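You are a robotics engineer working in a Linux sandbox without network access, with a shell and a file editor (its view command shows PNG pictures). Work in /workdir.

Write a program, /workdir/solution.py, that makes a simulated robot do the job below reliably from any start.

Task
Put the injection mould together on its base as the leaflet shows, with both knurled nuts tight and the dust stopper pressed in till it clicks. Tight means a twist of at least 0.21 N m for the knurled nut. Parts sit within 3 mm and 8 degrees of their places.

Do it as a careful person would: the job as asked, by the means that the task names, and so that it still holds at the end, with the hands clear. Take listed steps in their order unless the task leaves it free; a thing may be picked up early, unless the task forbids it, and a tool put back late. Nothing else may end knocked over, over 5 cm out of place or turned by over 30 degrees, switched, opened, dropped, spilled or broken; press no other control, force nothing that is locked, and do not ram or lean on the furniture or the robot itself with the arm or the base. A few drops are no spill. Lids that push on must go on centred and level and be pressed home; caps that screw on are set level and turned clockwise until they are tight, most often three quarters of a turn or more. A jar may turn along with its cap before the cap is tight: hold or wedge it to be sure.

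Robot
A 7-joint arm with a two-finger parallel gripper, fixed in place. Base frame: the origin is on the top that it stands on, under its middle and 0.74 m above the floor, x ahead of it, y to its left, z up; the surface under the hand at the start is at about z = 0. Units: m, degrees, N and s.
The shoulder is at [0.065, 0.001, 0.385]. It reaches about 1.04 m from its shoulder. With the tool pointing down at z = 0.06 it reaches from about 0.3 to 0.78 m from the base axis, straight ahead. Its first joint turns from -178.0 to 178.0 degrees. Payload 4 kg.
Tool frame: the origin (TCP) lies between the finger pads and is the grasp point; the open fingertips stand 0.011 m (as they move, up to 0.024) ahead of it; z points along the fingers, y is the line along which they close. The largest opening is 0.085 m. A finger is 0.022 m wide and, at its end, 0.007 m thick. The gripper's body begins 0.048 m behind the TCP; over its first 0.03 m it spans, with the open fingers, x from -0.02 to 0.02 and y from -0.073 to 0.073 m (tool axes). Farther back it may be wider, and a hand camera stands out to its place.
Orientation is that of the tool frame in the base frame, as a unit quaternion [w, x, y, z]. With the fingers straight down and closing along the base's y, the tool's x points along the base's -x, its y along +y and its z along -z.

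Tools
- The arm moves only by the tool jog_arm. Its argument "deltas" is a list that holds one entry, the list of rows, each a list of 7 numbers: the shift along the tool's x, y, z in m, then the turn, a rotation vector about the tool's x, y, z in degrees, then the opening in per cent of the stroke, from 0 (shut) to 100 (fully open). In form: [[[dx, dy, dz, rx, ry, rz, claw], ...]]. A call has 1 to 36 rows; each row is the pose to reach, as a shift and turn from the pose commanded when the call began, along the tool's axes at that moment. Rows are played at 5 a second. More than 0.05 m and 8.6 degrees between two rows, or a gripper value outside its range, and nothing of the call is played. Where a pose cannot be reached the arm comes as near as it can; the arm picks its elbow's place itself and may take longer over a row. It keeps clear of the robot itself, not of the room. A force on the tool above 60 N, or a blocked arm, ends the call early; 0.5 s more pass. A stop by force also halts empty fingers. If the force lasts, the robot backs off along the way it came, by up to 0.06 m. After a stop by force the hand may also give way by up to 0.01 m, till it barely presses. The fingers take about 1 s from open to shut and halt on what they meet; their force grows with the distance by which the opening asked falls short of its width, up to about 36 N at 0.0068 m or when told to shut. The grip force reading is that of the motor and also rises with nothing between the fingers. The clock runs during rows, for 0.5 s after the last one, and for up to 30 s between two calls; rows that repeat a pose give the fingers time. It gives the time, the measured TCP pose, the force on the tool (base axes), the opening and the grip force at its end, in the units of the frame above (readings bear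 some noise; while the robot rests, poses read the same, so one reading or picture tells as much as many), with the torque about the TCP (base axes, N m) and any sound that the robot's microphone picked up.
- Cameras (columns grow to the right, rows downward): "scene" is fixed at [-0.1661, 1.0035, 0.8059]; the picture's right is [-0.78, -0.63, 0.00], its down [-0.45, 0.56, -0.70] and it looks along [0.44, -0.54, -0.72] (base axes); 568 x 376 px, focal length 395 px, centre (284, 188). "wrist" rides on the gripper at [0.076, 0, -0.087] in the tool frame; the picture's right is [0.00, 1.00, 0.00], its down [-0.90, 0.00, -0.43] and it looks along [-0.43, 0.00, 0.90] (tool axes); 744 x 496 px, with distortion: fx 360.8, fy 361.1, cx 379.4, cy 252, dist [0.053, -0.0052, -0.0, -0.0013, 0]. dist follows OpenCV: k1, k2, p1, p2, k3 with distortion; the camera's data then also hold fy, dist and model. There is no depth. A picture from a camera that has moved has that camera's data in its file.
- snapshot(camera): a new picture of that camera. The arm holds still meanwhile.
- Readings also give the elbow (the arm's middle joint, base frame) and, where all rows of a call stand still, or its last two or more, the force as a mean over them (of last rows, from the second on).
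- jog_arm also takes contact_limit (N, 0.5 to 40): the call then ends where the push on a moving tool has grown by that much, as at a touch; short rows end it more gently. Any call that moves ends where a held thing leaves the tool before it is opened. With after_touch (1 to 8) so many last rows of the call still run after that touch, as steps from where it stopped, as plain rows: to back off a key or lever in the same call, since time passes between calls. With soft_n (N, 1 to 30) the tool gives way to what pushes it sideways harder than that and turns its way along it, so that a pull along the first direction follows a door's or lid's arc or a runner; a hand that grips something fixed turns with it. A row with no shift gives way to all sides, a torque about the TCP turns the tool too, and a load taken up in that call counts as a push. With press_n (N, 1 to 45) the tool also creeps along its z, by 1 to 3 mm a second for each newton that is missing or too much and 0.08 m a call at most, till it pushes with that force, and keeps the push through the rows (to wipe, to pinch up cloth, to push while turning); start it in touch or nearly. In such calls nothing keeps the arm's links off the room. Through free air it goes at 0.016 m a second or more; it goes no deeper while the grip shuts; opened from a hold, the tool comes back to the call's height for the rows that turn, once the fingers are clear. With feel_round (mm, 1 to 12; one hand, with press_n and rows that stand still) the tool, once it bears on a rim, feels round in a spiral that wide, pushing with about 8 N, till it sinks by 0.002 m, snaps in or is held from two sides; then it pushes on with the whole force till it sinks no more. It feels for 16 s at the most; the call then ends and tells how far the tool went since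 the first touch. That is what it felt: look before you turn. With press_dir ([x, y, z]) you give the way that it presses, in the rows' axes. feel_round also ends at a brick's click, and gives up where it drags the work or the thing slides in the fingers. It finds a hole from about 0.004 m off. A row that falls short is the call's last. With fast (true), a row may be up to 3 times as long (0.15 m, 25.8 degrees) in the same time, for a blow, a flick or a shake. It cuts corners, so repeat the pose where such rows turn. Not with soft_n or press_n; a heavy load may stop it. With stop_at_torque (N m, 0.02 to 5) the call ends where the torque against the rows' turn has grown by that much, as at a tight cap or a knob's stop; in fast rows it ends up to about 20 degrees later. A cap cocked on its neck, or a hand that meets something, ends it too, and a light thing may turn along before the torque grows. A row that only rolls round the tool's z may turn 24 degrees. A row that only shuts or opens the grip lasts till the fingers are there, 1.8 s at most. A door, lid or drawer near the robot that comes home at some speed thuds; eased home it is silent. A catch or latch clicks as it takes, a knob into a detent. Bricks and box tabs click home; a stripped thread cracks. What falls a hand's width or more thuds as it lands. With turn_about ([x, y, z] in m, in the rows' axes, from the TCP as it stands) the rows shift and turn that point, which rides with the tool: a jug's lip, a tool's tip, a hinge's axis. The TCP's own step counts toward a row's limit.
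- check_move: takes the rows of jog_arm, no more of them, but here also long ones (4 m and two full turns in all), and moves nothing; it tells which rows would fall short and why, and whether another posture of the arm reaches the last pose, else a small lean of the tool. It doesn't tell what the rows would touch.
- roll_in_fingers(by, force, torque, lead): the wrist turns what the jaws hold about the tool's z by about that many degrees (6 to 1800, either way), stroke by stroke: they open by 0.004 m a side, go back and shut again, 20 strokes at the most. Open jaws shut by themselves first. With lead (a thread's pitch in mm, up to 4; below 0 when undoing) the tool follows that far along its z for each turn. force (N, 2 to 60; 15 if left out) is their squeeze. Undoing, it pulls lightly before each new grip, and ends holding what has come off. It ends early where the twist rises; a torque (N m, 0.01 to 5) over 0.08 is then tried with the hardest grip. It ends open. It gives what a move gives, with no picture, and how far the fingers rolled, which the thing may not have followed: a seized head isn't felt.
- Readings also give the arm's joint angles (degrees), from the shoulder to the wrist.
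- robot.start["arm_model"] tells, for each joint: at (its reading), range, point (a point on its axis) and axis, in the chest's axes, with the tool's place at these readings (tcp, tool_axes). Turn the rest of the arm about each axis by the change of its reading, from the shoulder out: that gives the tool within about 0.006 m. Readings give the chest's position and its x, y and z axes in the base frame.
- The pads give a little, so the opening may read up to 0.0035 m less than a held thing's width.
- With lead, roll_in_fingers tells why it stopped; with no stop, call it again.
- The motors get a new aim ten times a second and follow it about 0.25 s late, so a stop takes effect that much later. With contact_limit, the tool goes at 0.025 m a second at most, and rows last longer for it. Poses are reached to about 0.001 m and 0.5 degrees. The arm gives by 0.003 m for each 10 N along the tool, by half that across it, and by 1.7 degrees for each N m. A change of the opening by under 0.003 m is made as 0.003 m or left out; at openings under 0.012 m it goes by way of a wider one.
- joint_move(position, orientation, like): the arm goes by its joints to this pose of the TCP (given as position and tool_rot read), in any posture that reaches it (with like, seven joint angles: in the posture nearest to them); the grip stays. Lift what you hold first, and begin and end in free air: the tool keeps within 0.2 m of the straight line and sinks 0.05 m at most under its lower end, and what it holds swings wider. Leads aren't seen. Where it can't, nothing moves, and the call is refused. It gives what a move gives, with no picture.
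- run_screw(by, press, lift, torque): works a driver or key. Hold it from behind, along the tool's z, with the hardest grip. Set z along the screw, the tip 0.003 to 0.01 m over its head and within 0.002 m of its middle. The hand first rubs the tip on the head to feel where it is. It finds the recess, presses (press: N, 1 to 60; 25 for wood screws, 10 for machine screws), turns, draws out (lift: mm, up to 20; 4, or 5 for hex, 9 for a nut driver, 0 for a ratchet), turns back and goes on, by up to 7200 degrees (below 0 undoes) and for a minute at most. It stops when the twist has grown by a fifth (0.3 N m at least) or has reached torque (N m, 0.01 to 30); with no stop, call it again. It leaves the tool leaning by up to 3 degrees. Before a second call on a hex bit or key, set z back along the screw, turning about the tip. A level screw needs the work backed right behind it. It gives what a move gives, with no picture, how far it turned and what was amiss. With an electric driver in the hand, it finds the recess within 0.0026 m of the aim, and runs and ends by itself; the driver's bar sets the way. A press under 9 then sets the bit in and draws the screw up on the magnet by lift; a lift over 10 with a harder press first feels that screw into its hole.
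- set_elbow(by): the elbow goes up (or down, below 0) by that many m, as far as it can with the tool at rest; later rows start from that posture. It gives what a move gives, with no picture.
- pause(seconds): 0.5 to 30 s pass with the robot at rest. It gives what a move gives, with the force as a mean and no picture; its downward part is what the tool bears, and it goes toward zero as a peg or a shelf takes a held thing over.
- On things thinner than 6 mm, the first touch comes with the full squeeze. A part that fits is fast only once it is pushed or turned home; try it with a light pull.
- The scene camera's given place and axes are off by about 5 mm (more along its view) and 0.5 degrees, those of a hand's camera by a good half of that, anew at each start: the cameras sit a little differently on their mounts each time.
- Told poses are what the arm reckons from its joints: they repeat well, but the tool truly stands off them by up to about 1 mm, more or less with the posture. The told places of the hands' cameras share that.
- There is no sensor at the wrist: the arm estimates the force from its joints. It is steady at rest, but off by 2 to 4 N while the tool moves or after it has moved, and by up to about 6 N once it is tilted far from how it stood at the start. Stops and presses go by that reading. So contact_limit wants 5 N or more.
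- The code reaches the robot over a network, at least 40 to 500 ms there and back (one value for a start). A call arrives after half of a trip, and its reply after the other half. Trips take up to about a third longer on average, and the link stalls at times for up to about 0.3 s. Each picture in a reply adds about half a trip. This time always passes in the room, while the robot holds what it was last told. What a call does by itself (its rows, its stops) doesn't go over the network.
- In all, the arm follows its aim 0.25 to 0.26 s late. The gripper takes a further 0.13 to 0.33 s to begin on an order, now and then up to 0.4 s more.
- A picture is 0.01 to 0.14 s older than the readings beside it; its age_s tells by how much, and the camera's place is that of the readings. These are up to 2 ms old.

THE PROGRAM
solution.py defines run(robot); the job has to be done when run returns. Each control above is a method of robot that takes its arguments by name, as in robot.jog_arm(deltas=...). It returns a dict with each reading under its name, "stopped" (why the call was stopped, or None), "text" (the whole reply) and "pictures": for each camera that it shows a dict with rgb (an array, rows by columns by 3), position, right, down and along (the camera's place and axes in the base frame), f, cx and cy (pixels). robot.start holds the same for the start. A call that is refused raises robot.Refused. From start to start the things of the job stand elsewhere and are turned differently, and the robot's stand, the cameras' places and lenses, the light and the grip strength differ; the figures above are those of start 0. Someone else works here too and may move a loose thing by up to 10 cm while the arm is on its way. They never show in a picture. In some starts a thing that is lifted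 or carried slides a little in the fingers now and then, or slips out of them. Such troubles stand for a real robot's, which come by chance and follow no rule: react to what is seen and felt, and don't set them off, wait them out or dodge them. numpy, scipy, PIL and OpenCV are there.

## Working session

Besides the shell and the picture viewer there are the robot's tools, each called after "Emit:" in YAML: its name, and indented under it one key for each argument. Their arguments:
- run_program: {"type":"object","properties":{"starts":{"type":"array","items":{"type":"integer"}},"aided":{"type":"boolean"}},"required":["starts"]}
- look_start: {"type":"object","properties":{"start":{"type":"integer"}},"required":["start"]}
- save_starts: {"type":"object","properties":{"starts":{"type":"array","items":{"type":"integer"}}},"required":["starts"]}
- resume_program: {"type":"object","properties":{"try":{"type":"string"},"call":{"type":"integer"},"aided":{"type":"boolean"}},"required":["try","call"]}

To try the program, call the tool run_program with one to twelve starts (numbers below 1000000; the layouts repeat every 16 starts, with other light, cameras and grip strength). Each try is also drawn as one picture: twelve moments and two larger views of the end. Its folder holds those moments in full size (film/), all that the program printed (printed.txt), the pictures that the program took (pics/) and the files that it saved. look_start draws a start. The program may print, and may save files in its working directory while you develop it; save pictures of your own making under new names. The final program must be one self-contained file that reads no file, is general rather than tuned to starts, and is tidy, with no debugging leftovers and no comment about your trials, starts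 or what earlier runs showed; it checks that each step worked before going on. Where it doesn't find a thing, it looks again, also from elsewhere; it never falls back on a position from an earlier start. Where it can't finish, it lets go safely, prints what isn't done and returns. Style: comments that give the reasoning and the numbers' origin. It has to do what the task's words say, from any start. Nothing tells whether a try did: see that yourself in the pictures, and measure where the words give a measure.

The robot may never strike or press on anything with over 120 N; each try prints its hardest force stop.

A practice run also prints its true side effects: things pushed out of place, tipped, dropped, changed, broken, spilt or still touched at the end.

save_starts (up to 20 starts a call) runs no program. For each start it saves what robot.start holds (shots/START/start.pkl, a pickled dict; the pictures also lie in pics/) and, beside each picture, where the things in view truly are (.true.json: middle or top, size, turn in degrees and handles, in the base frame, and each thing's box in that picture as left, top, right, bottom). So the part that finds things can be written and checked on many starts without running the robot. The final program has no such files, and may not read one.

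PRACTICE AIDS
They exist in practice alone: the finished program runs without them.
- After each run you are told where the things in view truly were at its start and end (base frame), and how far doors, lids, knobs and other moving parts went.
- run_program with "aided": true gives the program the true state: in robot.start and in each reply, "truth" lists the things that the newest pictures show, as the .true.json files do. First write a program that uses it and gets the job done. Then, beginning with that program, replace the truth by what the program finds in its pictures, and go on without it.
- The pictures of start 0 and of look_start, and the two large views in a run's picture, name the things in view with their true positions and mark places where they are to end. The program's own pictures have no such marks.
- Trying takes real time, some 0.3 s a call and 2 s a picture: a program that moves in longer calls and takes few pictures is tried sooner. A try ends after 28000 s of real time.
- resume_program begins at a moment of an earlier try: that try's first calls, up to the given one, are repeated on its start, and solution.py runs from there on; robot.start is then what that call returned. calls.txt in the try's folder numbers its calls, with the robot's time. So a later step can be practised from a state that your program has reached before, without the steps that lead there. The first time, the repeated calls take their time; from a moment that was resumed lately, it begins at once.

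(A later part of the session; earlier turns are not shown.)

View /tmp/a.png

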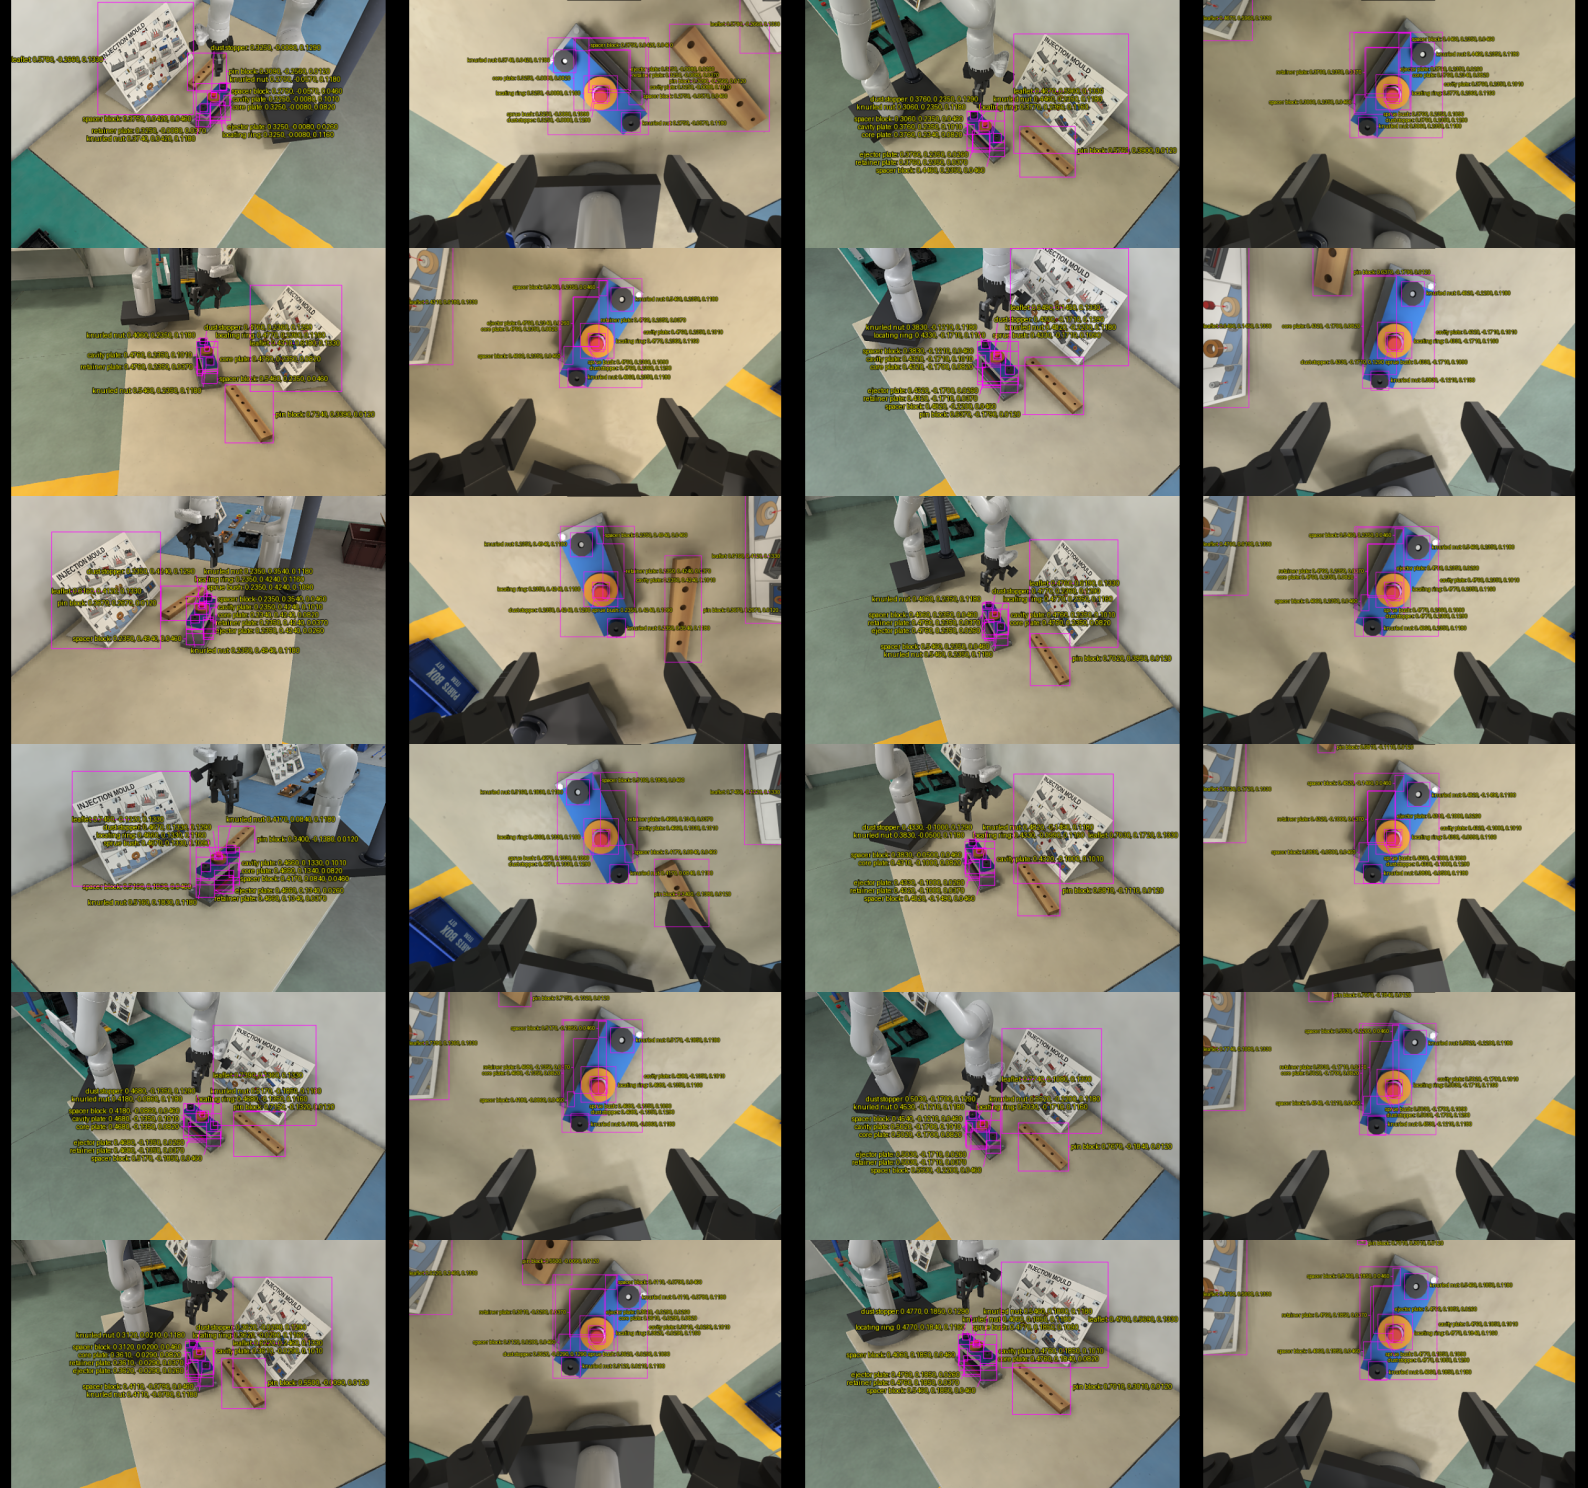

